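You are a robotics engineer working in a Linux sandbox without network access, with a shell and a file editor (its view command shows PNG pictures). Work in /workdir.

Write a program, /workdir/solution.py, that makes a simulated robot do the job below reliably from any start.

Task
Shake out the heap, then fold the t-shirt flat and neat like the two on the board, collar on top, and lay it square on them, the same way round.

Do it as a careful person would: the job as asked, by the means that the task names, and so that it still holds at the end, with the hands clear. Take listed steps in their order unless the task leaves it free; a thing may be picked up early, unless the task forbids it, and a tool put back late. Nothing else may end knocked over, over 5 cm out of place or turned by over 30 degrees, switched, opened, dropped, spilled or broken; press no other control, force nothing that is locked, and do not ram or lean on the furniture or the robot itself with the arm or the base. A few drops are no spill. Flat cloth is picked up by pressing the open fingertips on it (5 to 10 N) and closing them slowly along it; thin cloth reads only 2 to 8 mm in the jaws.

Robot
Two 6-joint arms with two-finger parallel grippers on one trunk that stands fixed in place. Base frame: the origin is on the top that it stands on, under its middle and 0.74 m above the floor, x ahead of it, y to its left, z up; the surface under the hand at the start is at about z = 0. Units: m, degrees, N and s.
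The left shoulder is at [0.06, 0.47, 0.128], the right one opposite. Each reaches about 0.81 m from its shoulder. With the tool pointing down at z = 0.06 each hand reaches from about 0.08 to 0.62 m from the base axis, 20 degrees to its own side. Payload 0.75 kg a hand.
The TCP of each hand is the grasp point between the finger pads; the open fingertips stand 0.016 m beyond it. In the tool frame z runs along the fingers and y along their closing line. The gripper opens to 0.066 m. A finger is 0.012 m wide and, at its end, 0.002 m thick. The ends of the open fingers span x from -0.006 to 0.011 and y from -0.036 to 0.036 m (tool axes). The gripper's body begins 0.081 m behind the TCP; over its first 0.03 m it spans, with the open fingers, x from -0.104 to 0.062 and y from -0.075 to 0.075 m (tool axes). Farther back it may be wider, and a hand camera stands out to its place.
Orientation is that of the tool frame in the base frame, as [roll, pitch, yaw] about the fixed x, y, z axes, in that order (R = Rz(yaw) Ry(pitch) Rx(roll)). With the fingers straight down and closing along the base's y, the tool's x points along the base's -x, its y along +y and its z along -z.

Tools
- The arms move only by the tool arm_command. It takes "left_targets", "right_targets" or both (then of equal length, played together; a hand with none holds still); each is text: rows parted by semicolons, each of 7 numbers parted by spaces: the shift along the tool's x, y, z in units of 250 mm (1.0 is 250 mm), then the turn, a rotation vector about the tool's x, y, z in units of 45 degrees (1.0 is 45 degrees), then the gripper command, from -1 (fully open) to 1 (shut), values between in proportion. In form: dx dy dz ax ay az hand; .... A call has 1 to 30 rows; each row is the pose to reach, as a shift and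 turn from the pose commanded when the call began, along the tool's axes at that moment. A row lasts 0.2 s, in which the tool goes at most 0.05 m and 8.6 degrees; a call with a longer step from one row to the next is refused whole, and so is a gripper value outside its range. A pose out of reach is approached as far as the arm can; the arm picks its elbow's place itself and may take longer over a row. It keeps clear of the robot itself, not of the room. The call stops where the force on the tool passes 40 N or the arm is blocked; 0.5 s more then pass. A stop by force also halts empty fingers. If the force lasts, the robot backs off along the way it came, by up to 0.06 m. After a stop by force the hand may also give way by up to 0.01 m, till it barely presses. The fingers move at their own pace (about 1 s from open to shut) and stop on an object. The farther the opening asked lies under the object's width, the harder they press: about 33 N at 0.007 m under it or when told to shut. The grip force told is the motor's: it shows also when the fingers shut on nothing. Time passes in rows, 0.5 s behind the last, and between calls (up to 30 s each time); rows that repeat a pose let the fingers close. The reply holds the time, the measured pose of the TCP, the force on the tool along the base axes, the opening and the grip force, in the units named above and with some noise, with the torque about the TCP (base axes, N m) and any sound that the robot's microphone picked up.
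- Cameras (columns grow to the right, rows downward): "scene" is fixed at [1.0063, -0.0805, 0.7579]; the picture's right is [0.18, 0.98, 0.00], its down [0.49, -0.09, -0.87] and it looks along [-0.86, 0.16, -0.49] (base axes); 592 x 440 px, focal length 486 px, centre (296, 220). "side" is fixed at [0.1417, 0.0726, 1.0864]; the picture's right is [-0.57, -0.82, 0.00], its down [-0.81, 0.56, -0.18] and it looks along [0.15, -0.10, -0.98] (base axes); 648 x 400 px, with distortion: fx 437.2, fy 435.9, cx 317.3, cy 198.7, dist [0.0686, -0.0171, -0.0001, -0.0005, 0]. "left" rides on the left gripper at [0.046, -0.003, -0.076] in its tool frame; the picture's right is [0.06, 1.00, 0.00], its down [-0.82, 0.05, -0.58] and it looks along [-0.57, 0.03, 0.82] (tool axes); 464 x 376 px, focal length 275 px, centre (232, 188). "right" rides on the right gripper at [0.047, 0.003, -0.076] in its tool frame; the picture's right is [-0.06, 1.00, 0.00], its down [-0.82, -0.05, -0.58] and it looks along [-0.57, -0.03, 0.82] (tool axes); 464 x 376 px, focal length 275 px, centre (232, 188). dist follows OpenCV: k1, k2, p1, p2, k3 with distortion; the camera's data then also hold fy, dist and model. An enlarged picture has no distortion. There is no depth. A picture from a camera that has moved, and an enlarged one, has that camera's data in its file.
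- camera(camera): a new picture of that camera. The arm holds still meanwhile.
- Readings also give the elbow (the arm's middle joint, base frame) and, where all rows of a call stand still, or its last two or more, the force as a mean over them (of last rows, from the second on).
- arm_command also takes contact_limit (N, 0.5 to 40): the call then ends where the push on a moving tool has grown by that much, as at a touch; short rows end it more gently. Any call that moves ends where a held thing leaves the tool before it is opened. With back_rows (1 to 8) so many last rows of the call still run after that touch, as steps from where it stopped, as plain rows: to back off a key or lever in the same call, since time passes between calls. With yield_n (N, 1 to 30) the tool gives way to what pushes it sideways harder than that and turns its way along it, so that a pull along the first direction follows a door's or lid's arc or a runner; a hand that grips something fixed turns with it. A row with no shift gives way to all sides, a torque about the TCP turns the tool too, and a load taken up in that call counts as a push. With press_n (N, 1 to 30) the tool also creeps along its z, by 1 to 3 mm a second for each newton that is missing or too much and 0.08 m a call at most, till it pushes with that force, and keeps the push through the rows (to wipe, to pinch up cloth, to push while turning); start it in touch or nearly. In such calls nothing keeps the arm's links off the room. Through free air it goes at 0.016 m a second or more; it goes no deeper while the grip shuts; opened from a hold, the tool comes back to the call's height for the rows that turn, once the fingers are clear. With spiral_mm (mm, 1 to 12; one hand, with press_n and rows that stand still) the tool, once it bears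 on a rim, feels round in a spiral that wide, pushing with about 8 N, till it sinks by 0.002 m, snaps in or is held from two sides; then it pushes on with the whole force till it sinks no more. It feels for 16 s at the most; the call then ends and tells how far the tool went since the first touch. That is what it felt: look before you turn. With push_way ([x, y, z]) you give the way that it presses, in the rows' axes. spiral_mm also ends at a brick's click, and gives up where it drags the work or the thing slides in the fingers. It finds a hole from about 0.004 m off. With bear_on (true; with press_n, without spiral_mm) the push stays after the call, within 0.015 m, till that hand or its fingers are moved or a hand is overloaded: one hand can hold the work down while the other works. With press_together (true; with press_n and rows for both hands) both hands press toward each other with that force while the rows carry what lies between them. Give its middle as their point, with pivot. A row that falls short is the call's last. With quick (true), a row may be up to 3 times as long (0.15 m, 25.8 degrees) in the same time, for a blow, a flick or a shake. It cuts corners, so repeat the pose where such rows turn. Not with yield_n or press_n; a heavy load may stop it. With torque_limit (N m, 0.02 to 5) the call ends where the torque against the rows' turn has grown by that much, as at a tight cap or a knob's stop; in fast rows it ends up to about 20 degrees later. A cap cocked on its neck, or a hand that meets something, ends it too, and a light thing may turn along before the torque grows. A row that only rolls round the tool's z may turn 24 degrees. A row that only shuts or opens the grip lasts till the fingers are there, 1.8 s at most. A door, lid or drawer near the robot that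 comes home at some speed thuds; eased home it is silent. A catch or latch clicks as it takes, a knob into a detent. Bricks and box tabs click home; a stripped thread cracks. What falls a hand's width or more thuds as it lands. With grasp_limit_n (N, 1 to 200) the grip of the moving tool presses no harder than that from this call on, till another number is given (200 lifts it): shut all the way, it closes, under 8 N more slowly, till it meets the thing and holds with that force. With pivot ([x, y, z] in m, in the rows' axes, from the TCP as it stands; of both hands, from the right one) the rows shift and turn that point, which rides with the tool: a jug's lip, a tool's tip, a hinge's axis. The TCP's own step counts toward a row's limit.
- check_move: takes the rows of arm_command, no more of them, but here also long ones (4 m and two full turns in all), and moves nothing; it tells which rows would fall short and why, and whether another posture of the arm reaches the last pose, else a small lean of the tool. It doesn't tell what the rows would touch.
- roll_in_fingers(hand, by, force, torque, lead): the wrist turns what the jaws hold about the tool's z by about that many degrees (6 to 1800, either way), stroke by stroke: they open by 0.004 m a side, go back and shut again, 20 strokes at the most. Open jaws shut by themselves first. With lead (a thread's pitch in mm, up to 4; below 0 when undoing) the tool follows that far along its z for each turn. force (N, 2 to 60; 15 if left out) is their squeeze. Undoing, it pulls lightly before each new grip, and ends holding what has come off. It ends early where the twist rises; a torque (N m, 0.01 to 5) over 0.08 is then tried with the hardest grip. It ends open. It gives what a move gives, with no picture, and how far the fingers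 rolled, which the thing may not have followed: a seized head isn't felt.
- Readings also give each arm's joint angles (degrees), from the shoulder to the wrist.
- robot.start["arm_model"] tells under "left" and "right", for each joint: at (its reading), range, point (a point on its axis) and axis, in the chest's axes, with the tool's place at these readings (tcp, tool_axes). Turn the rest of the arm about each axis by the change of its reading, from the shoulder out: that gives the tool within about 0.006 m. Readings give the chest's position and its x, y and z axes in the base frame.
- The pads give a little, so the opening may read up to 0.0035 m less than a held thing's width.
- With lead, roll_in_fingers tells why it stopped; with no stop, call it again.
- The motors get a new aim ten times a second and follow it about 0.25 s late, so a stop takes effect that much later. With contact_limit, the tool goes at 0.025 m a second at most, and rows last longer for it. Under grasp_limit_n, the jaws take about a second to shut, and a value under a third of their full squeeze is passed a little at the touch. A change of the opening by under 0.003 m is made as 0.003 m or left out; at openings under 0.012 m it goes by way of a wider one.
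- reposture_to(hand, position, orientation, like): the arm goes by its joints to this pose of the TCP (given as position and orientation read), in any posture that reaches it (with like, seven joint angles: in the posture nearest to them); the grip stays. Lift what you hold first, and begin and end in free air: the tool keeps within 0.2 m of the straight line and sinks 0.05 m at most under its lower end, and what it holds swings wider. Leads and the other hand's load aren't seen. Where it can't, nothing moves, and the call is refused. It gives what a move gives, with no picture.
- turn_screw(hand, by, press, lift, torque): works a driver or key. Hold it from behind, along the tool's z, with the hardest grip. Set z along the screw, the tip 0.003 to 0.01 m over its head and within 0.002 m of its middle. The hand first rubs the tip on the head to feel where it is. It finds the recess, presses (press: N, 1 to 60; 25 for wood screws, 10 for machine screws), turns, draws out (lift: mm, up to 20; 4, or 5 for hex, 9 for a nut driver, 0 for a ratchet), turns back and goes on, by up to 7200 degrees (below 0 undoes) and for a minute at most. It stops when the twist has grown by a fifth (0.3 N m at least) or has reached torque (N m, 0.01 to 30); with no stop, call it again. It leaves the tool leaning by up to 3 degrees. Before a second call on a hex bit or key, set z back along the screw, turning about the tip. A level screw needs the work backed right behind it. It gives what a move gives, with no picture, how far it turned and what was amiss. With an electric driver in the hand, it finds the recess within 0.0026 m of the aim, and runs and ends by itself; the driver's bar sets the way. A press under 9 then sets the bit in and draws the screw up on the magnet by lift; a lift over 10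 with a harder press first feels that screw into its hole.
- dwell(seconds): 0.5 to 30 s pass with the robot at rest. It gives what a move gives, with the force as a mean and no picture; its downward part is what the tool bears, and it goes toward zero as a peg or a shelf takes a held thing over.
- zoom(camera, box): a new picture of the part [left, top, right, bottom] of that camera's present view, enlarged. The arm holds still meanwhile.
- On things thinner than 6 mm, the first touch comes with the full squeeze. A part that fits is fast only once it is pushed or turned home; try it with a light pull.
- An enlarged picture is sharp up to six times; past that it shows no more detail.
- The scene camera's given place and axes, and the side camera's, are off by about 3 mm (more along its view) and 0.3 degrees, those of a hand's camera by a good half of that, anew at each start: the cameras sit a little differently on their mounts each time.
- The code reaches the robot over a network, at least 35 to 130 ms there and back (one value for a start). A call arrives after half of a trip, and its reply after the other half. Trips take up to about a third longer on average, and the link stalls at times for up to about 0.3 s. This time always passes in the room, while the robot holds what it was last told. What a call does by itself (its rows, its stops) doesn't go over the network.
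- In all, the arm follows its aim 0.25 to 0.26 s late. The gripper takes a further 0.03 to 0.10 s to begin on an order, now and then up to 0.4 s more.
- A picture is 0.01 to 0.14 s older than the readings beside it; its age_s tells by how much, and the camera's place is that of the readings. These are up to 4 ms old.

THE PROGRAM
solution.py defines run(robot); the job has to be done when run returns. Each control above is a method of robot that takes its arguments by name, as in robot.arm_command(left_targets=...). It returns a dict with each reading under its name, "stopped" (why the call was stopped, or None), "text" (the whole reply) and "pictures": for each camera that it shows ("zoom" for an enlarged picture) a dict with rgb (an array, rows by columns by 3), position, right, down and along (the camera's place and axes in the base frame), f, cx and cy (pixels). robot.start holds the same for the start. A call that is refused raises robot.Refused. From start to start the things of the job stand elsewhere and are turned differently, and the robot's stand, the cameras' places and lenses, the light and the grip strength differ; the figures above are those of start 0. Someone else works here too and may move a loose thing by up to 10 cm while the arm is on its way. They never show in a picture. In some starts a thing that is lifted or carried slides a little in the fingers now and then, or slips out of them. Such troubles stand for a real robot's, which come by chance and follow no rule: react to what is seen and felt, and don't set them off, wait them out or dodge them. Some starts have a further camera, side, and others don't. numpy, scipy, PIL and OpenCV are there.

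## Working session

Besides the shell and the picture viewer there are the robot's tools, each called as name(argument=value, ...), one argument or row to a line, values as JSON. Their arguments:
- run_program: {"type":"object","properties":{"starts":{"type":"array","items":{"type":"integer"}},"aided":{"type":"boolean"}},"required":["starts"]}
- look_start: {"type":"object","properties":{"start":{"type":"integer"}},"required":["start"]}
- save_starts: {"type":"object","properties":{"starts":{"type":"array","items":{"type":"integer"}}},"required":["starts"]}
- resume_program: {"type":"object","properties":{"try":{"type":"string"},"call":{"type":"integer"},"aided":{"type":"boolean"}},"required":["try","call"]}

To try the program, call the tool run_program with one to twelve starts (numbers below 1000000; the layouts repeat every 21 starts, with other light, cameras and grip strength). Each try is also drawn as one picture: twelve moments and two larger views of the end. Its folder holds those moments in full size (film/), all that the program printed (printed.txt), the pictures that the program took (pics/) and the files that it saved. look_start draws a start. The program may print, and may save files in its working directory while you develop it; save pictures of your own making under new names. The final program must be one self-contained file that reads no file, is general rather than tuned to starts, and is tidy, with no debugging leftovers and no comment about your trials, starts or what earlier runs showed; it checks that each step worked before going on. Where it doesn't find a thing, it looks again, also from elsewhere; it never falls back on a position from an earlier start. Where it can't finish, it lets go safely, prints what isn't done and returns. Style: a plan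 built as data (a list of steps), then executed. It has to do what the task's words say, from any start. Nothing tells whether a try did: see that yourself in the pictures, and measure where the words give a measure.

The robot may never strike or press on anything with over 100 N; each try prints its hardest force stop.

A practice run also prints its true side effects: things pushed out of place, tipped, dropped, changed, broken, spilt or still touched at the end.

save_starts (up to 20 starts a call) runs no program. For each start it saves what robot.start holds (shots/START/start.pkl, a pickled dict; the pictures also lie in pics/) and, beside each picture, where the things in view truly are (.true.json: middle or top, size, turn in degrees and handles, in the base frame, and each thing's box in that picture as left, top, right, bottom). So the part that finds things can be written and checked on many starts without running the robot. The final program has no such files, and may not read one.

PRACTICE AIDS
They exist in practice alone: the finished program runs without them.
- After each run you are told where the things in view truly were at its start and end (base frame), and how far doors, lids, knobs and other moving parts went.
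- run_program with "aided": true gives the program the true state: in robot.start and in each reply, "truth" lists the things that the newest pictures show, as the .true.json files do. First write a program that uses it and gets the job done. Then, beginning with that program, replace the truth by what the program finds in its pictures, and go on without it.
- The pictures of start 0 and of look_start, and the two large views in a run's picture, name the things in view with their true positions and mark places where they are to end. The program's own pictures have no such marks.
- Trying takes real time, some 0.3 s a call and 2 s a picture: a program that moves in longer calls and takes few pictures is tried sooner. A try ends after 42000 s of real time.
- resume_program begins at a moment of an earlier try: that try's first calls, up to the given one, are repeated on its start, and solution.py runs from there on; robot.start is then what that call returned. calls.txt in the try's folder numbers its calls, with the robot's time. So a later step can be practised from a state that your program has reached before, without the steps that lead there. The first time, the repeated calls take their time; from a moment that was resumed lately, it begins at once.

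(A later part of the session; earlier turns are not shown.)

View /workdir/tmp/scene_0.png

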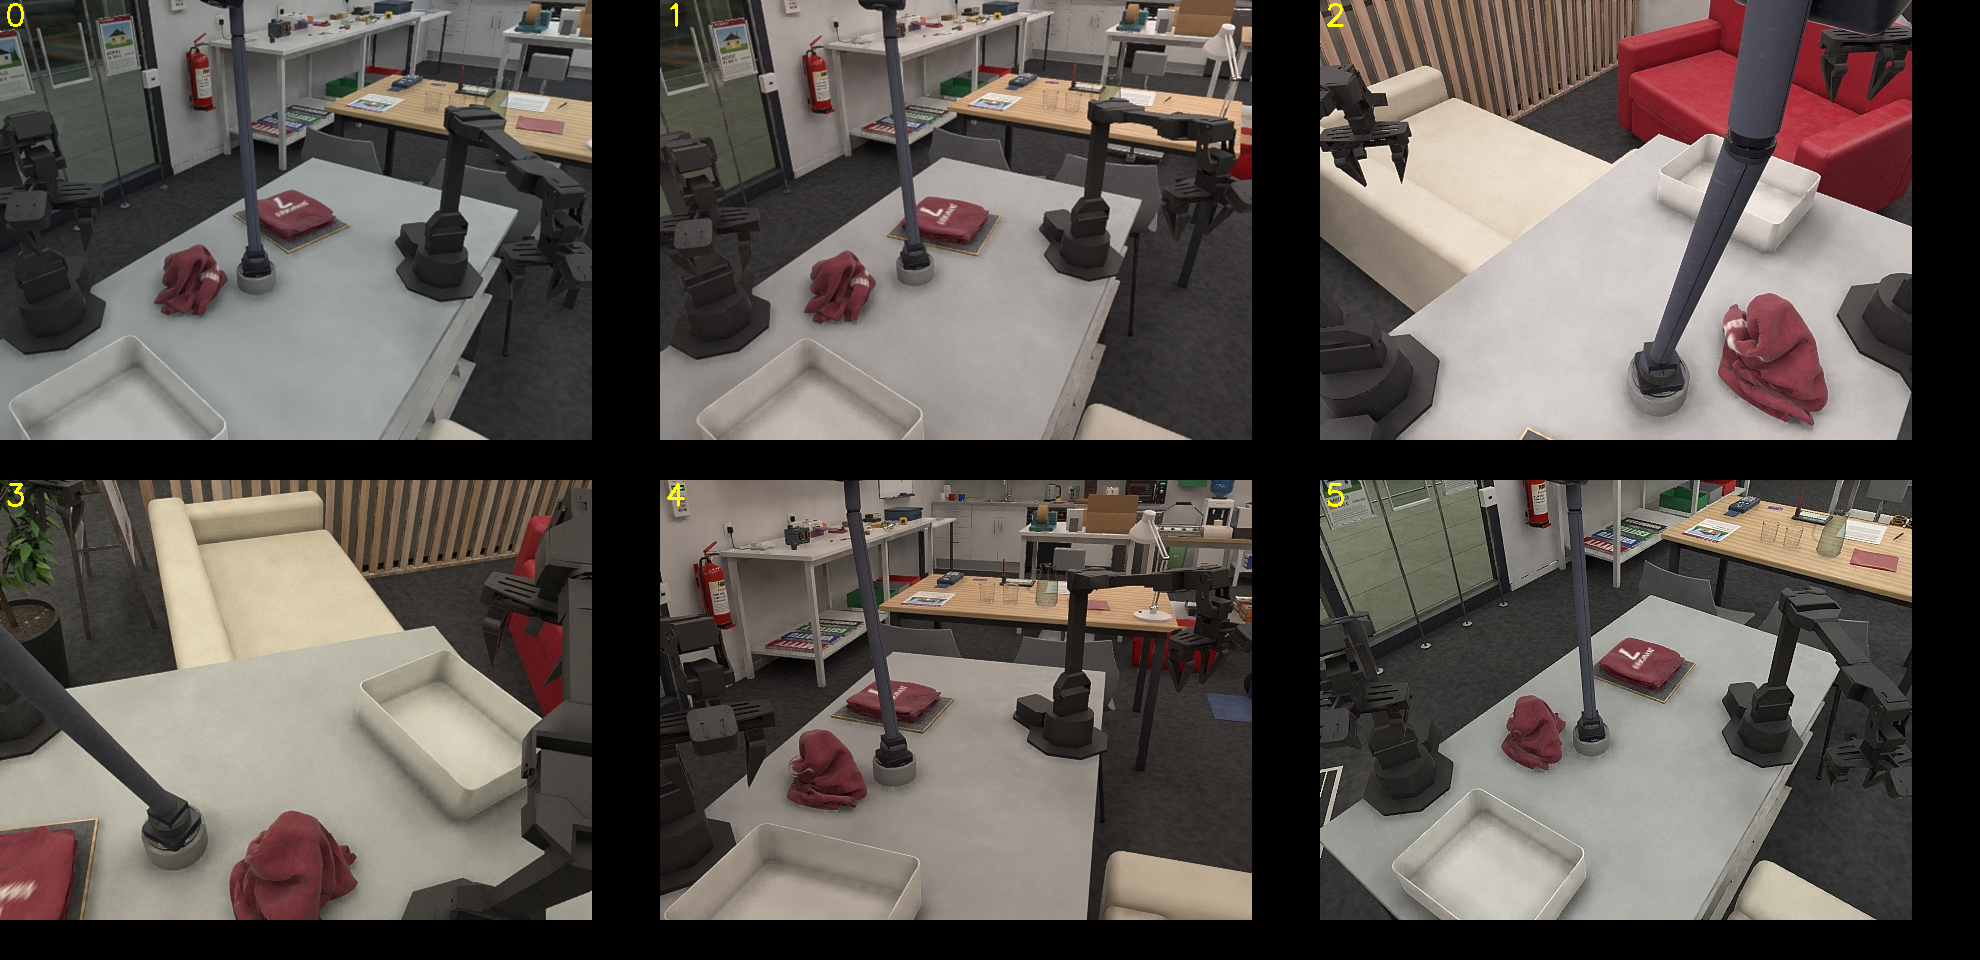

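View /workdir/tmp/side_0.png

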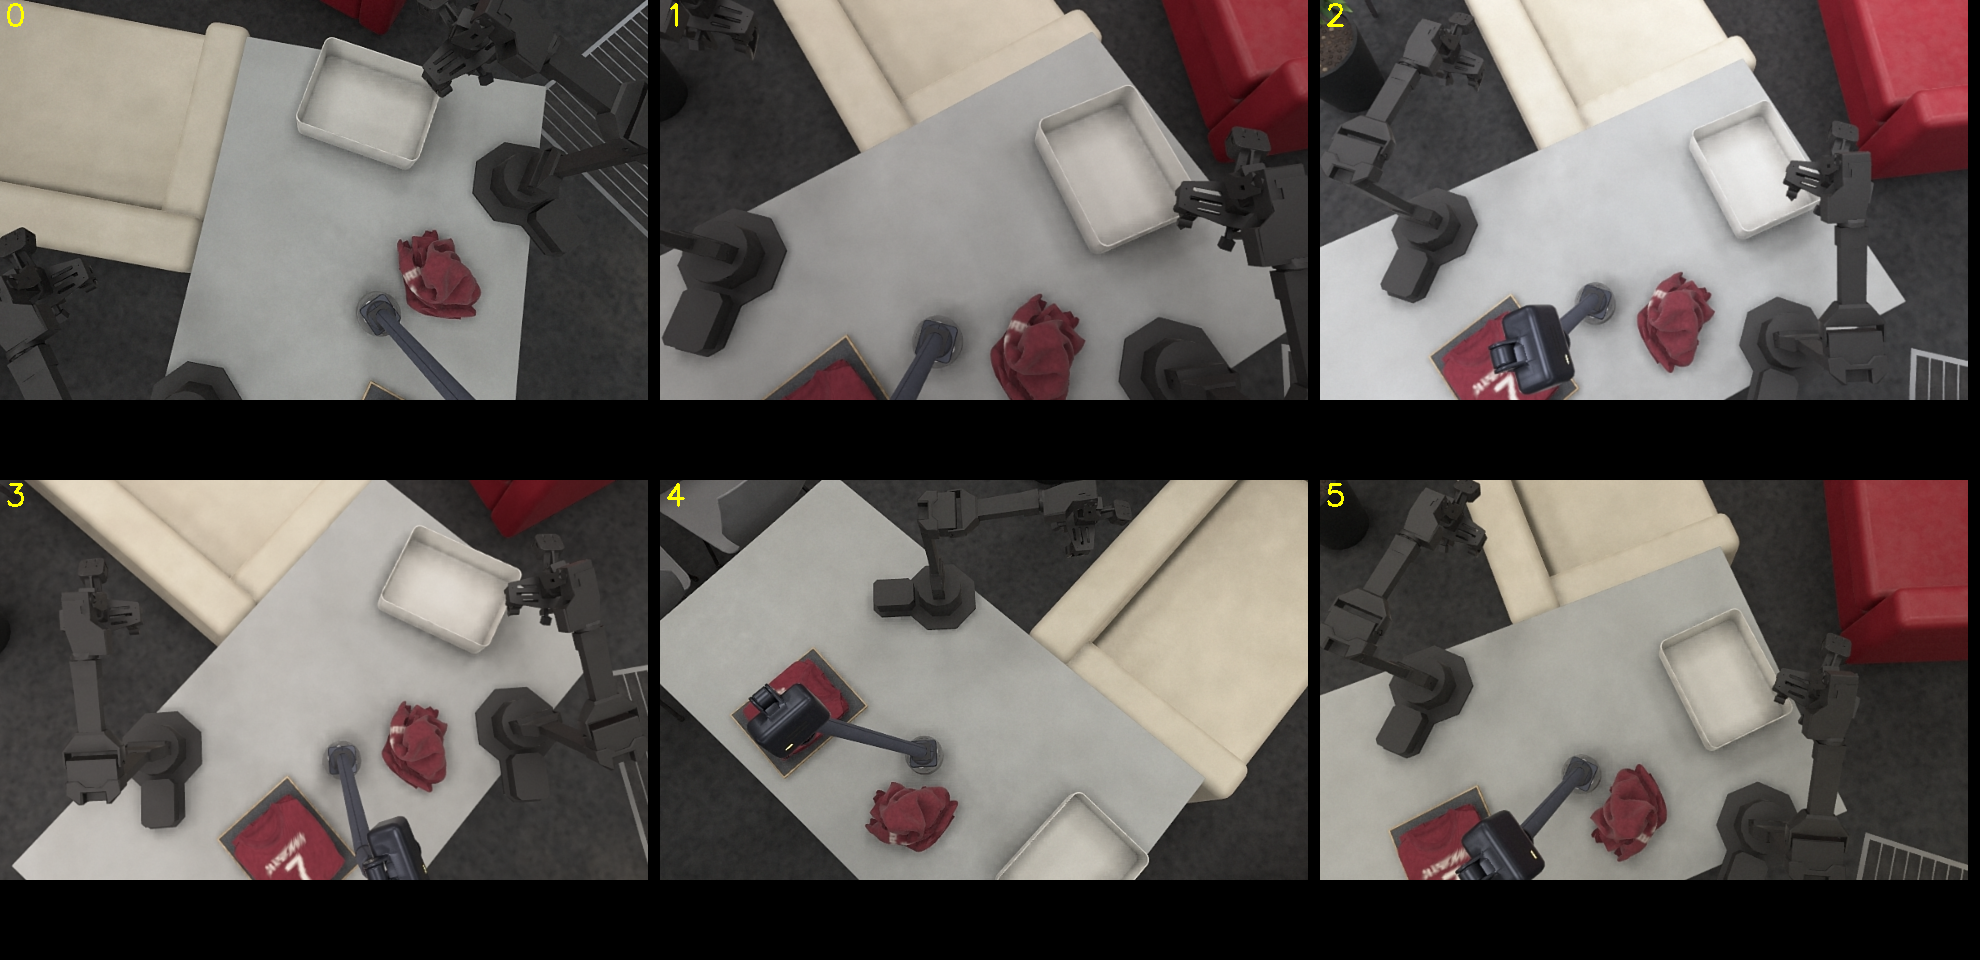

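```bash
cd /workdir; cat > tmp/util.py <<'E'
import pickle,numpy as np,cv2,json
def project(p,P):
    P=np.asarray(P,float)-np.asarray(p['position'])
    z=P@np.asarray(p['along']); x=P@np.asarray(p['right'])/z; y=P@np.asarray(p['down'])/z
    if p.get('dist') is not None:
        k1,k2,p1,p2,k3=p['dist']; r=x*x+y*y; s=1+k1*r+k2*r*r+k3*r**3
        bad=r>1.5
        x,y=x*s+2*p1*x*y+p2*(r+2*x*x), y*s+p1*(r+2*y*y)+2*p2*x*y
        z=np.where(bad,-1,z)
    u=p['f']*x+p['cx']; v=p.get('fy',p['f'])*y+p['cy']
    return np.where(z>0,u,-1e4),np.where(z>0,v,-1e4)
def ortho(p,x0=-0.7,x1=0.8,y0=-0.75,y1=0.85,res=0.003,z=0.0):
    xs=np.arange(x1,x0,-res); ys=np.arange(y1,y0,-res)
    X,Y=np.meshgrid(xs,ys,indexing='ij')
    u,v=project(p,np.stack([X,Y,np.full_like(X,z)],-1))
    return cv2.remap(p['rgb'],(u-.5).astype(np.float32),(v-.5).astype(np.float32),cv2.INTER_LINEAR)
def load(s): return pickle.load(open(f'/workdir/shots/{s}/start.pkl','rb'))
def tile(ims,n):
    h=max(i.shape[0] for i in ims);w=max(i.shape[1] for i in ims)
    r=(len(ims)+n-1)//n
    o=np.zeros((r*h,n*w,3),np.uint8)
    for k,i in enumerate(ims): o[k//n*h:k//n*h+i.shape[0],k%n*w:k%n*w+i.shape[1]]=i
    return o
E
cd tmp; python3 -c "
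from util import *
ims=[]
for s in range(21):
    d=load(s); a=ortho(d['pictures']['side'],res=.005); b=ortho(d['pictures']['scene'],res=.005)
    m=a.sum(2)==0; a[m]=b[m]; a=np.ascontiguousarray(a[:,:,::-1]); cv2.putText(a,str(s),(5,25),0,1,(0,255,255),2); ims.append(a)
cv2.imwrite('o.png',tile(ims,6))
for s in range(40):
    t=json.load(open(f'../shots/{s}/pics/000_scene.true.json'))['things']
    d=load(s)
    print(s,[(x['name'],x['centre'],x.get('yaw'),x.get('top_z')) for x in t],d['left_position'],d['right_position'],d['chest position'])
"
```

```text
0 [('junior t-shirt', [-0.008, -0.164, 0.035], None, 0.127), ('shirt tub', [0.428, -0.277, 0.045], 36.0, None)] [0.3944, 0.47, 0.2021] [0.3004, -0.3272, 0.3417] [0.0002, 0.0001, 0.1279]
1 [('junior t-shirt', [0.027, -0.199, 0.035], None, 0.127), ('shirt tub', [0.446, -0.274, 0.045], 38.0, None)] [0.3964, 0.4691, 0.2886] [0.2733, -0.3818, 0.295] [-0.0, -0.0001, 0.1281]
2 [('junior t-shirt', [0.027, -0.199, 0.035], None, 0.127), ('shirt tub', [0.463, -0.283, 0.045], 43.0, None)] [0.3946, 0.4711, 0.2023] [0.2903, -0.3785, 0.3689] [-0.0001, -0.0, 0.128]
3 [('junior t-shirt', [0.027, -0.199, 0.035], None, 0.127), ('shirt tub', [0.436, -0.32, 0.045], 59.0, None)] [0.3005, 0.4692, 0.3238] [0.2842, -0.4045, 0.3344] [0.0, 0.0001, 0.1281]
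4 [('junior t-shirt', [-0.041, -0.155, 0.035], None, 0.126), ('shirt tub', [0.355, -0.306, 0.045], 42.0, None)] [0.3962, 0.4686, 0.2868] [0.3489, -0.3842, 0.2942] [0.0001, 0.0002, 0.1281]
5 [('junior t-shirt', [-0.041, -0.155, 0.035], None, 0.126), ('shirt tub', [0.37, -0.245, 0.045], 48.0, None)] [0.3947, 0.4704, 0.2025] [0.2982, -0.3797, 0.3676] [0.0002, -0.0, 0.1282]
6 [('junior t-shirt', [-0.006, -0.19, 0.035], None, 0.126), ('shirt tub', [0.391, -0.333, 0.045], 49.0, None)] [0.3948, 0.4699, 0.2019] [0.2808, -0.3896, 0.3447] [-0.0001, -0.0001, 0.1281]
7 [('junior t-shirt', [-0.041, -0.155, 0.035], None, 0.126), ('shirt tub', [0.371, -0.277, 0.045], 50.0, None)] [0.3964, 0.4689, 0.2945] [0.3166, -0.4593, 0.301] [0.0, -0.0, 0.128]
8 [('junior t-shirt', [0.027, -0.199, 0.035], None, 0.127), ('shirt tub', [0.458, -0.271, 0.045], 57.0, None)] [0.3958, 0.4715, 0.2708] [0.3093, -0.471, 0.2772] [-0.0001, 0.0002, 0.1281]
9 [('junior t-shirt', [-0.041, -0.155, 0.035], None, 0.126), ('shirt tub', [0.372, -0.26, 0.045], 42.0, None)] [0.396, 0.4688, 0.2721] [0.4058, -0.4399, 0.2787] [-0.0001, -0.0001, 0.128]
10 [('junior t-shirt', [-0.041, -0.155, 0.035], None, 0.126), ('shirt tub', [0.382, -0.238, 0.045], 52.0, None)] [0.3962, 0.4696, 0.2648] [0.2928, -0.3901, 0.2714] [-0.0002, -0.0001, 0.1281]
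11 [('junior t-shirt', [-0.041, -0.155, 0.035], None, 0.126), ('shirt tub', [0.349, -0.273, 0.045], 48.0, None)] [0.3955, 0.469, 0.2633] [0.384, -0.4407, 0.2704] [0.0001, 0.0002, 0.128]
12 [('junior t-shirt', [-0.041, -0.155, 0.035], None, 0.126), ('shirt tub', [0.362, -0.221, 0.045], 53.0, None)] [0.3958, 0.4713, 0.2594] [0.3529, -0.387, 0.2664] [-0.0002, 0.0001, 0.1279]
13 [('junior t-shirt', [0.027, -0.199, 0.035], None, 0.127), ('shirt tub', [0.421, -0.289, 0.045], 22.0, None)] [0.3945, 0.4719, 0.2018] [0.234, -0.3478, 0.3685] [0.0001, 0.0, 0.1281]
14 [('junior t-shirt', [0.027, -0.199, 0.035], None, 0.127), ('shirt tub', [0.495, -0.285, 0.045], 54.0, None)] [0.3001, 0.4697, 0.3143] [0.3106, -0.4001, 0.3203] [-0.0, 0.0, 0.1281]
15 [('junior t-shirt', [0.027, -0.199, 0.035], None, 0.127), ('shirt tub', [0.475, -0.32, 0.045], 38.0, None)] [0.3941, 0.4711, 0.2017] [0.2753, -0.3157, 0.3517] [-0.0001, -0.0001, 0.1281]
16 [('junior t-shirt', [-0.041, -0.155, 0.035], None, 0.126), ('shirt tub', [0.395, -0.258, 0.045], 40.0, None)] [0.3001, 0.4701, 0.3236] [0.3516, -0.4402, 0.3305] [-0.0, 0.0, 0.128]
17 [('junior t-shirt', [-0.041, -0.155, 0.035], None, 0.126), ('shirt tub', [0.364, -0.245, 0.045], 47.0, None)] [0.3959, 0.4709, 0.2595] [0.2883, -0.3775, 0.2662] [0.0001, -0.0, 0.1281]
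18 [('junior t-shirt', [-0.041, -0.155, 0.035], None, 0.126), ('shirt tub', [0.341, -0.228, 0.045], 42.0, None)] [0.3965, 0.4699, 0.2916] [0.2766, -0.3689, 0.2979] [-0.0, -0.0, 0.1281]
19 [('junior t-shirt', [-0.041, -0.155, 0.035], None, 0.126), ('shirt tub', [0.34, -0.235, 0.045], 37.0, None)] [0.3003, 0.4693, 0.324] [0.2853, -0.3068, 0.3365] [-0.0001, -0.0001, 0.1279]
20 [('junior t-shirt', [-0.041, -0.155, 0.035], None, 0.126), ('shirt tub', [0.368, -0.259, 0.045], 44.0, None)] [0.3953, 0.4694, 0.2549] [0.341, -0.3786, 0.2619] [0.0, -0.0002, 0.1279]
21 [('junior t-shirt', [-0.008, -0.164, 0.035], None, 0.127), ('shirt tub', [0.428, -0.277, 0.045], 36.0, None)] [0.3959, 0.4699, 0.2746] [0.3361, -0.4488, 0.2804] [-0.0001, 0.0, 0.128]
22 [('junior t-shirt', [0.027, -0.199, 0.035], None, 0.127), ('shirt tub', [0.446, -0.274, 0.045], 38.0, None)] [0.3947, 0.469, 0.2023] [0.301, -0.4083, 0.351] [0.0, -0.0, 0.1281]
23 [('junior t-shirt', [0.027, -0.199, 0.035], None, 0.127), ('shirt tub', [0.463, -0.283, 0.045], 43.0, None)] [0.3947, 0.4712, 0.2022] [0.2781, -0.3134, 0.3517] [0.0001, -0.0, 0.1281]
24 [('junior t-shirt', [0.027, -0.199, 0.035], None, 0.127), ('shirt tub', [0.436, -0.32, 0.045], 59.0, None)] [0.3966, 0.4685, 0.2997] [0.284, -0.3457, 0.3059] [0.0, 0.0001, 0.128]
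25 [('junior t-shirt', [-0.041, -0.155, 0.035], None, 0.126), ('shirt tub', [0.355, -0.306, 0.045], 42.0, None)] [0.3944, 0.4682, 0.2019] [0.2477, -0.3376, 0.3526] [-0.0001, 0.0002, 0.1282]
26 [('junior t-shirt', [-0.041, -0.155, 0.035], None, 0.126), ('shirt tub', [0.37, -0.245, 0.045], 48.0, None)] [0.3947, 0.4702, 0.2023] [0.3114, -0.3655, 0.3447] [-0.0001, 0.0001, 0.128]
27 [('junior t-shirt', [-0.006, -0.19, 0.035], None, 0.126), ('shirt tub', [0.391, -0.333, 0.045], 49.0, None)] [0.3943, 0.4699, 0.2022] [0.2694, -0.3525, 0.3449] [-0.0001, 0.0001, 0.1281]
28 [('junior t-shirt', [-0.041, -0.155, 0.035], None, 0.126), ('shirt tub', [0.371, -0.277, 0.045], 50.0, None)] [0.3952, 0.4691, 0.2338] [0.3454, -0.3812, 0.2403] [-0.0001, -0.0, 0.128]
29 [('junior t-shirt', [0.027, -0.199, 0.035], None, 0.127), ('shirt tub', [0.458, -0.271, 0.045], 57.0, None)] [0.3944, 0.4713, 0.202] [0.2605, -0.3283, 0.3619] [0.0001, 0.0001, 0.1282]
30 [('junior t-shirt', [-0.041, -0.155, 0.035], None, 0.126), ('shirt tub', [0.372, -0.26, 0.045], 42.0, None)] [0.3949, 0.4687, 0.233] [0.3232, -0.3659, 0.2399] [0.0, 0.0, 0.1281]
31 [('junior t-shirt', [-0.041, -0.155, 0.035], None, 0.126), ('shirt tub', [0.382, -0.238, 0.045], 52.0, None)] [0.3961, 0.4698, 0.2639] [0.3011, -0.4467, 0.2701] [0.0, -0.0, 0.128]
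32 [('junior t-shirt', [-0.041, -0.155, 0.035], None, 0.126), ('shirt tub', [0.349, -0.273, 0.045], 48.0, None)] [0.3954, 0.4687, 0.2543] [0.362, -0.3912, 0.2617] [0.0, -0.0001, 0.1281]
33 [('junior t-shirt', [-0.041, -0.155, 0.035], None, 0.126), ('shirt tub', [0.362, -0.221, 0.045], 54.0, None)] [0.3956, 0.4716, 0.2613] [0.2701, -0.3521, 0.2681] [0.0001, 0.0001, 0.1281]
34 [('junior t-shirt', [0.027, -0.199, 0.035], None, 0.127), ('shirt tub', [0.421, -0.289, 0.045], 22.0, None)] [0.3953, 0.4718, 0.2557] [0.3086, -0.4774, 0.2635] [-0.0001, -0.0001, 0.1281]
35 [('junior t-shirt', [0.027, -0.199, 0.035], None, 0.127), ('shirt tub', [0.495, -0.285, 0.045], 54.0, None)] [0.3959, 0.4695, 0.2658] [0.3397, -0.389, 0.273] [-0.0001, 0.0001, 0.128]
36 [('junior t-shirt', [0.027, -0.199, 0.035], None, 0.127), ('shirt tub', [0.475, -0.32, 0.045], 38.0, None)] [0.3003, 0.4705, 0.3163] [0.2969, -0.4505, 0.3223] [-0.0001, -0.0, 0.128]
37 [('junior t-shirt', [-0.041, -0.155, 0.035], None, 0.126), ('shirt tub', [0.395, -0.258, 0.045], 40.0, None)] [0.3948, 0.4689, 0.233] [0.3642, -0.4271, 0.2402] [0.0001, -0.0, 0.1279]
38 [('junior t-shirt', [-0.041, -0.155, 0.035], None, 0.126), ('shirt tub', [0.364, -0.245, 0.045], 47.0, None)] [0.3964, 0.4705, 0.2935] [0.3048, -0.405, 0.3004] [-0.0001, -0.0, 0.1279]
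39 [('junior t-shirt', [-0.041, -0.155, 0.035], None, 0.126), ('shirt tub', [0.341, -0.228, 0.045], 42.0, None)] [0.3942, 0.47, 0.2017] [0.2592, -0.3291, 0.3696] [-0.0, -0.0001, 0.1281]
```

View /workdir/tmp/o.png

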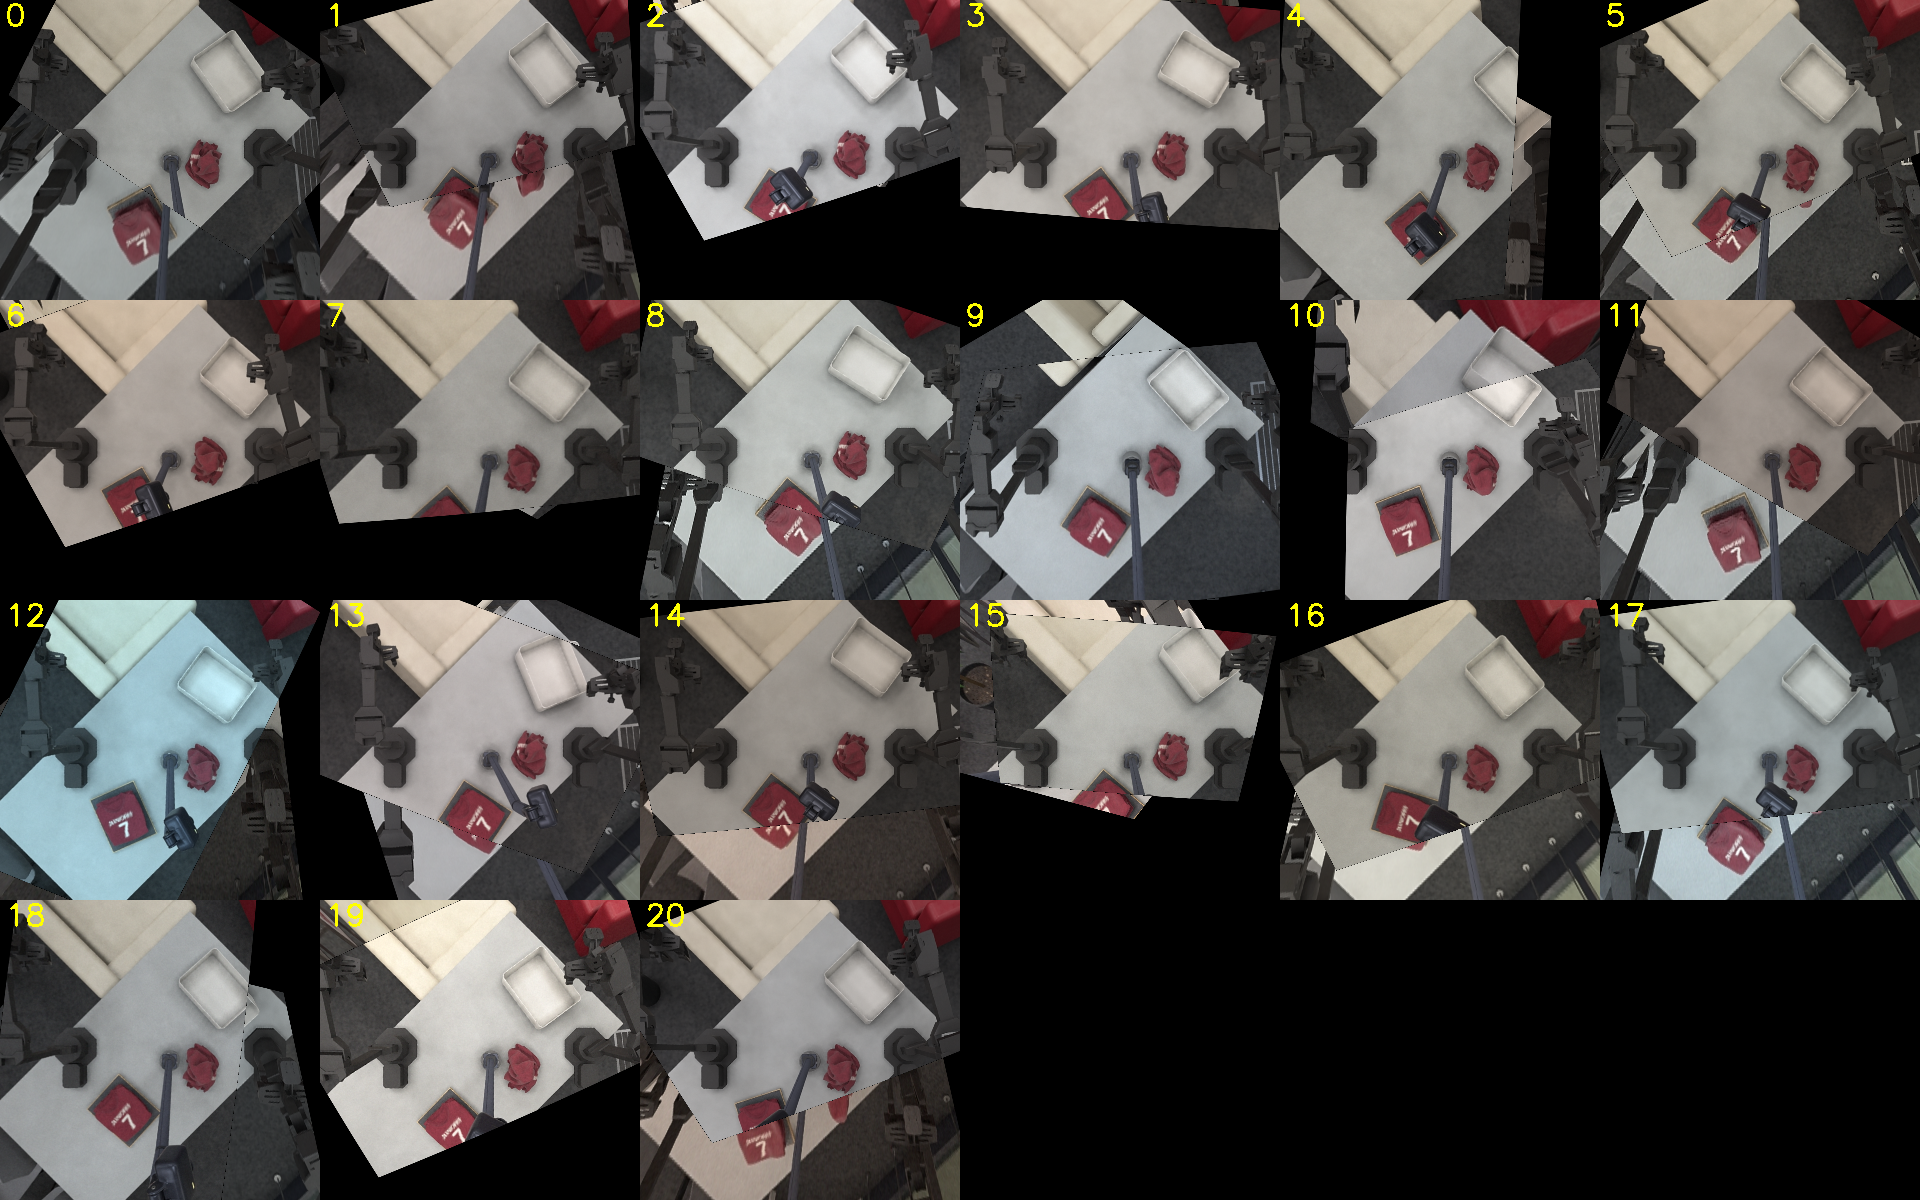

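save_starts(
  starts=[100,257,1001,2002,3333,5004,7777,12345,23456,45678,77777,100001,234567,345678,456789,567890,678901,789012,890123,999999],
)

```text
shots/100: start.pkl, pics/000_scene.true.json, pics/000_right.true.json, pics/000_left.true.json, pics/000_side.true.json
shots/257: start.pkl, pics/000_scene.true.json, pics/000_right.true.json, pics/000_left.true.json, pics/000_side.true.json
shots/1001: start.pkl, pics/000_scene.true.json, pics/000_right.true.json, pics/000_left.true.json, pics/000_side.true.json
shots/2002: start.pkl, pics/000_scene.true.json, pics/000_right.true.json, pics/000_left.true.json, pics/000_side.true.json
shots/3333: start.pkl, pics/000_scene.true.json, pics/000_right.true.json, pics/000_left.true.json, pics/000_side.true.json
shots/5004: start.pkl, pics/000_scene.true.json, pics/000_right.true.json, pics/000_left.true.json, pics/000_side.true.json
shots/7777: start.pkl, pics/000_scene.true.json, pics/000_right.true.json, pics/000_left.true.json, pics/000_side.true.json
shots/12345: start.pkl, pics/000_scene.true.json, pics/000_right.true.json, pics/000_left.true.json, pics/000_side.true.json
shots/23456: start.pkl, pics/000_scene.true.json, pics/000_right.true.json, pics/000_left.true.json, pics/000_side.true.json
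shots/45678: start.pkl, pics/000_scene.true.json, pics/000_right.true.json, pics/000_left.true.json, pics/000_side.true.json
shots/77777: start.pkl, pics/000_scene.true.json, pics/000_right.true.json, pics/000_left.true.json, pics/000_side.true.json
shots/100001: start.pkl, pics/000_scene.true.json, pics/000_right.true.json, pics/000_left.true.json, pics/000_side.true.json
shots/234567: start.pkl, pics/000_scene.true.json, pics/000_right.true.json, pics/000_left.true.json, pics/000_side.true.json
shots/345678: start.pkl, pics/000_scene.true.json, pics/000_right.true.json, pics/000_left.true.json, pics/000_side.true.json
shots/456789: start.pkl, pics/000_scene.true.json, pics/000_right.true.json, pics/000_left.true.json, pics/000_side.true.json
shots/567890: start.pkl, pics/000_scene.true.json, pics/000_right.true.json, pics/000_left.true.json, pics/000_side.true.json
shots/678901: start.pkl, pics/000_scene.true.json, pics/000_right.true.json, pics/000_left.true.json, pics/000_side.true.json
shots/789012: start.pkl, pics/000_scene.true.json, pics/000_right.true.json, pics/000_left.true.json, pics/000_side.true.json
shots/890123: start.pkl, pics/000_scene.true.json, pics/000_right.true.json, pics/000_left.true.json, pics/000_side.true.json
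shots/999999: start.pkl, pics/000_scene.true.json, pics/000_right.true.json, pics/000_left.true.json, pics/000_side.true.json
```

```bash
cd /workdir/tmp; python3 -c "
from util import *
import os
for s in sorted(map(int,os.listdir('../shots'))):
    if s<40: continue
    d=load(s)
    print(s,s%21,[(c,np.round(p['position'],2).tolist()) for c,p in d['pictures'].items() if c in('scene','side')])
ims=[]
for s,c,b in [(9,'side',None),(10,'side',None),(20,'scene',None),(24,'scene',None)]:
    ims.append(load(s)['pictures'][c]['rgb'][:,:,::-1])
cv2.imwrite('o.png',tile(ims,2))
"
```

```text
100 16 [('scene', [0.9, -0.13, 0.83]), ('side', [0.01, 0.07, 1.08])]
257 5 [('scene', [-0.43, -0.08, 0.73]), ('side', [0.19, 0.06, 1.1])]
1001 14 [('scene', [0.99, -0.26, 0.74]), ('side', [0.14, 0.11, 1.11])]
2002 7 [('scene', [0.94, -0.38, 0.73]), ('side', [0.18, 0.22, 1.09])]
3333 15 [('scene', [1.05, -0.3, 0.64]), ('side', [-0.11, -0.15, 1.38])]
5004 6 [('scene', [0.99, -0.14, 0.74]), ('side', [0.78, 0.1, 1.35])]
7777 7 [('scene', [0.92, -0.26, 0.83]), ('side', [0.09, -0.04, 1.09])]
12345 18 [('scene', [0.99, -0.26, 0.81]), ('side', [0.06, -0.1, 1.09])]
23456 20 [('scene', [1.09, 0.08, 0.68]), ('side', [0.04, 0.04, 1.07])]
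45678 3 [('scene', [1.01, -0.13, 1.21]), ('side', [0.0, -0.12, 1.03])]
77777 14 [('scene', [1.02, -0.19, 0.67]), ('side', [0.04, 0.0, 1.06])]
100001 20 [('scene', [1.16, -0.06, 0.72]), ('side', [0.27, -0.02, 1.15])]
234567 18 [('scene', [0.86, 0.2, 0.93]), ('side', [0.18, 0.05, 1.12])]
345678 18 [('scene', [1.02, 0.11, 0.76]), ('side', [0.05, -0.1, 1.07])]
456789 18 [('scene', [-0.26, -0.31, 0.87]), ('side', [-0.01, -0.17, 1.42])]
567890 8 [('scene', [1.04, 0.07, 0.79]), ('side', [0.06, -0.04, 1.08])]
678901 13 [('scene', [-0.27, -0.2, 0.89]), ('side', [0.01, -0.06, 1.46])]
789012 0 [('scene', [0.14, -0.62, 0.9]), ('side', [0.06, -0.03, 1.48])]
890123 17 [('scene', [-0.21, -0.24, 0.91]), ('side', [0.51, 0.06, 1.1])]
999999 0 [('scene', [0.8, 0.28, 0.97]), ('side', [-0.07, -0.11, 1.41])]
```

View /workdir/tmp/o.png

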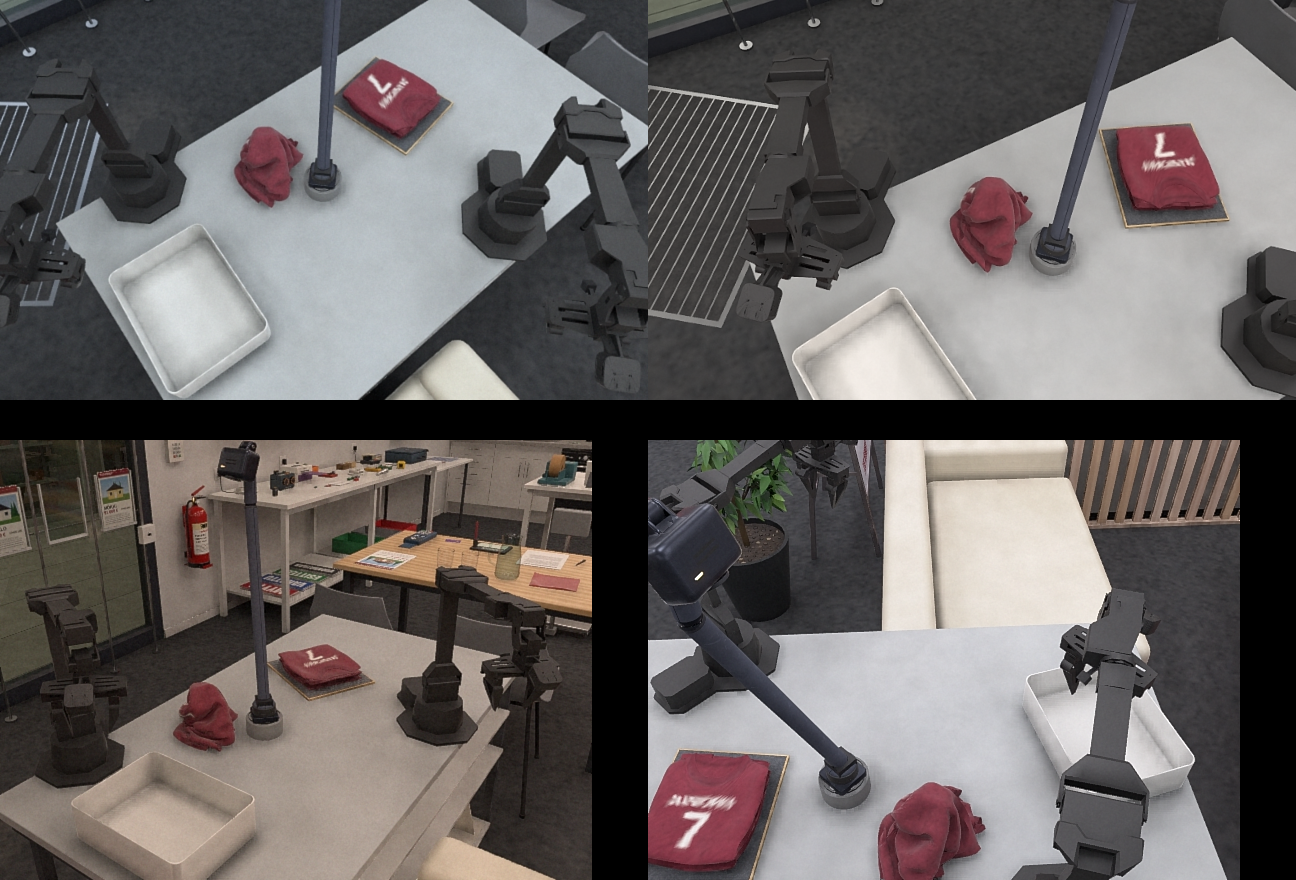

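```bash
mkdir -p /workdir/dev; cd /workdir/dev; cat > lib0.py <<'E'
import time, json, pickle
import numpy as np, cv2
from scipy.spatial.transform import Rotation as Rot, Slerp

SH = {'left': np.array([0.06, 0.47, 0.128]), 'right': np.array([0.06, -0.47, 0.128])}
def unit(v):
    v = np.asarray(v, float); return v / np.linalg.norm(v)
def rpy(o): return Rot.from_euler('xyz', o, degrees=True).as_matrix()
def frame(z, x):
    z = unit(z); x = np.asarray(x, float); x = unit(x - z * (x @ z))
    return np.stack([x, np.cross(z, x), z], 1)
def down(az, tilt=0.0, roll=0.0):
    """fingers down, leaning outward by tilt toward azimuth az; camera side toward -az, then rolled"""
    a = np.radians(az); t = np.radians(tilt)
    h = np.array([np.cos(a), np.sin(a), 0])
    z = h * np.sin(t) + np.array([0, 0, -np.cos(t)])
    x = -h * np.cos(t) + np.array([0, 0, -np.sin(t)])
    return frame(z, x) @ Rot.from_euler('z', roll, degrees=True).as_matrix()
def azim(hand, p):
    d = np.asarray(p)[:2] - SH[hand][:2]; return np.degrees(np.arctan2(d[1], d[0]))
def project(p, P):
    P = np.asarray(P, float) - np.asarray(p['position'])
    z = P @ np.asarray(p['along']); x = P @ np.asarray(p['right']) / z; y = P @ np.asarray(p['down']) / z
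    if p.get('dist') is not None:
        k1, k2, p1, p2, k3 = p['dist']; r = x * x + y * y; s = 1 + k1 * r + k2 * r * r + k3 * r ** 3
        x, y = x * s + 2 * p1 * x * y + p2 * (r + 2 * x * x), y * s + p1 * (r + 2 * y * y) + 2 * p2 * x * y
    return np.stack([p['f'] * x + p['cx'], p.get('fy', p['f']) * y + p['cy']], -1)

class Bot:
    def __init__(s, robot):
        s.r = robot; s.last = robot.start; s.t0 = time.time(); s.n = 0
        s.cams = dict(robot.start.get('pictures', {}))
        s.p = {}; s.R = {}; s.g = {}
        for h in SH:
            s.sync(h); s.g[h] = -1.0 if s.last[h + '_opening'] > 0.03 else 1.0
    def pos(s, h): return np.array(s.last[h + '_position'])
    def rot(s, h): return rpy(s.last[h + '_orientation'])
    def sync(s, h): s.p[h] = s.pos(h); s.R[h] = s.rot(h)
    def log(s, tag, hs=SH):
        L = s.last; o = f"[{s.n} t={L['time_s']:.1f} w={time.time()-s.t0:.0f}] {tag} stop={L['stopped']}"
        for h in hs:
            o += f"\n    {h[0]} cmd={np.round(s.p[h],3).tolist()} p={L[h+'_position']} dR={np.round(np.degrees(Rot.from_matrix(s.rot(h)@s.R[h].T).as_rotvec()),1).tolist()} F={L[h+'_contact_force']} op={L[h+'_opening']} gf={L[h+'_grip_force']} q={L[h+'_joint angles']}"
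        print(o, flush=True)
    def truth(s):
        for t in s.last.get('truth', []) or []:
            if 'shirt' in t['name'] and 'tub' not in t['name']: print('   TRUTH', t)
    def call(s, name, **k):
        s.n += 1
        r = getattr(s.r, name)(**k)
        if 'left_position' in r: s.last = r
        return r
    def rows(s, paths, tag='', **k):
        """paths: hand -> list of (p,R,g)"""
        n = max(len(v) for v in paths.values())
        paths = {h: list(v) + [v[-1]] * (n - len(v)) for h, v in paths.items()}
        for i in range(0, n, 30):
            a = {}
            for h, v in paths.items():
                t = []
                for p, R, g in v[i:i + 30]:
                    d = s.R[h].T @ (p - s.p[h]) / 0.25
                    w = Rot.from_matrix(s.R[h].T @ R).as_rotvec() / (np.pi / 4)
                    t.append(' '.join(f'{x:.5f}' for x in [*d, *w, g]))
                a[h + '_targets'] = '; '.join(t)
            r = s.call('arm_command', **a, **k)
            for h, v in paths.items():
                s.p[h], s.R[h], s.g[h] = v[i:i + 30][-1]
            s.log(tag, paths)
            if r['stopped']:
                print(r['text'][:600])
                for h in paths: s.sync(h)
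                return r
        return r
    def line(s, h, ways, step=0.04, turn=7.5, n=None):
        out = []; p0, R0, g0 = s.p[h], s.R[h], s.g[h]
        for w in ways:
            p1 = p0 if w[0] is None else np.asarray(w[0], float); R1 = R0 if len(w) < 2 or w[1] is None else w[1]
            g = g0 if len(w) < 3 else w[2]
            rv = Rot.from_matrix(R0.T @ R1).as_rotvec()
            m = n or max(1, int(np.ceil(max(np.linalg.norm(p1 - p0) / step, np.degrees(np.linalg.norm(rv)) / turn))))
            for j in range(1, m + 1):
                out.append((p0 + (p1 - p0) * j / m, R0 @ Rot.from_rotvec(rv * j / m).as_matrix(), g))
            p0, R0, g0 = p1, R1, g
        return out
    def go(s, h, p=None, R=None, g=None, step=0.04, turn=7.5, **k):
        return s.rows({h: s.line(h, [(p, R, s.g[h] if g is None else g)], step, turn)}, 'go', **k)
    def both(s, L, Rr, step=0.04, turn=7.5, **k):
        n = max(len(s.line('left', [L], step, turn)), len(s.line('right', [Rr], step, turn)))
        return s.rows({'left': s.line('left', [L], n=n), 'right': s.line('right', [Rr], n=n)}, 'both', **k)
    def grip(s, h, g, n=1, **k):
        return s.rows({h: [(s.p[h], s.R[h], g)] * n}, 'grip', **k)
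    def repost(s, h, p, R, **k):
        r = s.call('reposture_to', hand=h, position=[float(x) for x in p], orientation=[float(x) for x in Rot.from_matrix(R).as_euler('xyz', degrees=True)], **k)
        s.p[h] = np.array(p, float); s.R[h] = R; s.log('repost', [h]); return r
    def cam(s, c):
        r = s.call('camera', camera=c); s.cams[c] = r['pictures'][c]; print(f'[{s.n} w={time.time()-s.t0:.0f}] cam', c); s.truth(); return s.cams[c]
    def zoom(s, c, P, rad):
        p = s.cams[c]; uv = project(p, P); k = rad * p['f'] / ((np.asarray(P) - p['position']) @ p['along'])
        H, W = p['rgb'].shape[:2]
        box = [max(0, uv[0] - k), max(0, uv[1] - k), min(W, uv[0] + k), min(H, uv[1] + k)]
        r = s.call('zoom', camera=c, box=[int(x) for x in box]); print(f'[{s.n} w={time.time()-s.t0:.0f}] zoom', c, r['pictures']['zoom']['rgb'].shape); s.truth()
        return r['pictures']['zoom']
E
cat > e1.py <<'E'
def run(robot):
    b = Bot(robot)
    print(robot.start.get('truth'))
    b.zoom('side', [-0.27, 0.22, 0.02], 0.17)
    b.zoom('side', [-0.04, -0.155, 0.03], 0.15)
    P = np.array([-0.04, -0.165, 0.25])
    az = azim('right', P)
    b.go('right', [0.25, -0.25, 0.3], down(45))
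    r = b.go('right', P, down(az))
    print(r['text']); print(list(r.keys()), list(r['pictures'].keys()))
    b.cam('right')
    b.go('right', P * [1, 1, 0] + [0, 0, 0.05])
    b.grip('right', 1)
    b.go('right', P + [0.03, -0.02, 0.1])
    Q = np.array([0.25, 0.0, 0.6])
    b.go('right', [0.15, -0.12, 0.5], down(70, 55))
    b.go('right', Q, down(azim('right', Q), 85))
    b.cam('scene'); b.cam('side')
E
cat lib0.py e1.py > ../solution.py
```

```text
(no output)
```

run_program(
  starts=[9],
  aided=true,
)

```text
start 9: the program ran to its end; ended at 15 s after 12 calls; force stops 0; side effects: shirt loose is still touched; picture: runs/004_start9/film.png
truly, at the start (base frame, m): junior t-shirt middle [-0.041, -0.155, 0.035], its own corners (two of the hem, then the upper outer ends) [[0.019, -0.101, 0.002], [-0.022, -0.167, 0.001], [-0.123, -0.097, 0.001], [0.053, -0.164, 0.003]], the middle of its top edge [-0.144, -0.182, 0.002], 17% lying open; shirt tub middle [0.372, -0.26, 0.045], turned 42.0 degrees
truly, at the end (base frame, m): junior t-shirt middle [0.252, 0.039, 0.543], its own corners (two of the hem, then the upper outer ends) [[0.292, 0.122, 0.52], [0.279, 0.054, 0.534], [0.203, 0.112, 0.478], [0.323, -0.003, 0.385]], the middle of its top edge [0.256, 0.091, 0.426], 11% lying open
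opped', 'text', 'time_s', 'left_position', 'left_orientation', 'left_contact_force', 'left_moment', 'left_opening', 'left_grip_force', 'left_joint angles', 'left_elbow', 'right_position', 'right_orientation', 'right_contact_force', 'right_moment', 'right_opening', 'right_grip_force', 'right_joint angles', 'right_elbow', "right joints allow a turn about the tool's z of", 'chest position', 'chest axes', 'truth', 'pictures'] []
[5 w=14] cam right
   TRUTH {'name': 'junior t-shirt', 'centre': [-0.041, -0.155, 0.035], 'corners': [[-0.009, -0.242, 0.01], [0.083, -0.126, 0.004], [-0.092, -0.064, 0.006], [-0.157, -0.178, 0.01]], 'top_z': 0.126, 'own_corners': [[0.019, -0.101, 0.002], [-0.022, -0.167, 0.001], [-0.123, -0.097, 0.001], [0.053, -0.164, 0.003]], 'lies_open': 0.17, 'neck': [-0.144, -0.182, 0.002]}
[6 t=6.3 w=35] go stop=None
    r cmd=[-0.04, -0.165, 0.05] p=[-0.0346, -0.168, 0.05] dR=[-0.0, -1.2, 0.1] F=[-2.4, 0.2, 4.8] op=0.066 gf=0.0 q=[108.1, 2.8, 0.0, 122.9, -1.4, 54.7, 0.7]
[7 t=9.0 w=146] grip stop=None
    r cmd=[-0.04, -0.165, 0.05] p=[-0.0346, -0.1683, 0.0472] dR=[-0.4, -1.2, 0.3] F=[-0.4, -0.5, 4.3] op=0.013 gf=23.8 q=[108.0, 3.3, 0.0, 123.0, -1.2, 54.5, 0.3]
[8 t=11.2 w=238] go stop=None
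    r cmd=[-0.01, -0.185, 0.35] p=[-0.013, -0.1841, 0.3372] dR=[-1.1, -1.5, 0.1] F=[0.5, -4.2, -4.5] op=0.0124 gf=23.0 q=[105.1, -7.7, 0.0, 77.6, -1.3, 111.6, -3.6]
[9 t=13.6 w=329] go stop=None
    r cmd=[0.15, -0.12, 0.5] p=[0.143, -0.113, 0.4897] dR=[-1.9, -1.1, 0.7] F=[0.9, 3.3, 4.1] op=0.012 gf=20.9 q=[82.6, -17.7, 0.0, 71.6, -10.9, 73.5, 8.9]
[10 t=15.2 w=387] go stop=None
    r cmd=[0.25, 0.0, 0.6] p=[0.2401, 0.0063, 0.5886] dR=[-2.1, 0.1, 0.1] F=[-2.5, -6.0, -8.6] op=0.0118 gf=21.0 q=[70.1, 3.6, 0.0, 47.4, -2.8, 46.1, 1.4]
[11 w=392] cam scene
   TRUTH {'name': 'junior t-shirt', 'centre': [0.258, 0.044, 0.544], 'corners': [[0.365, 0.012, 0.403], [0.296, 0.134, 0.555], [0.206, 0.132, 0.506], [0.212, -0.011, 0.574]], 'top_z': 0.653, 'own_corners': [[0.306, 0.124, 0.529], [0.281, 0.058, 0.535], [0.226, 0.137, 0.485], [0.351, 0.015, 0.393]], 'lies_open': 0.11, 'neck': [0.271, 0.109, 0.436]}
[12 w=397] cam side
   TRUTH {'name': 'junior t-shirt', 'centre': [0.258, 0.044, 0.544], 'corners': [[0.365, 0.012, 0.403], [0.296, 0.134, 0.555], [0.206, 0.132, 0.506], [0.212, -0.011, 0.574]], 'top_z': 0.653, 'own_corners': [[0.306, 0.124, 0.529], [0.281, 0.058, 0.535], [0.226, 0.137, 0.485], [0.351, 0.015, 0.393]], 'lies_open': 0.11, 'neck': [0.271, 0.109, 0.436]}
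```

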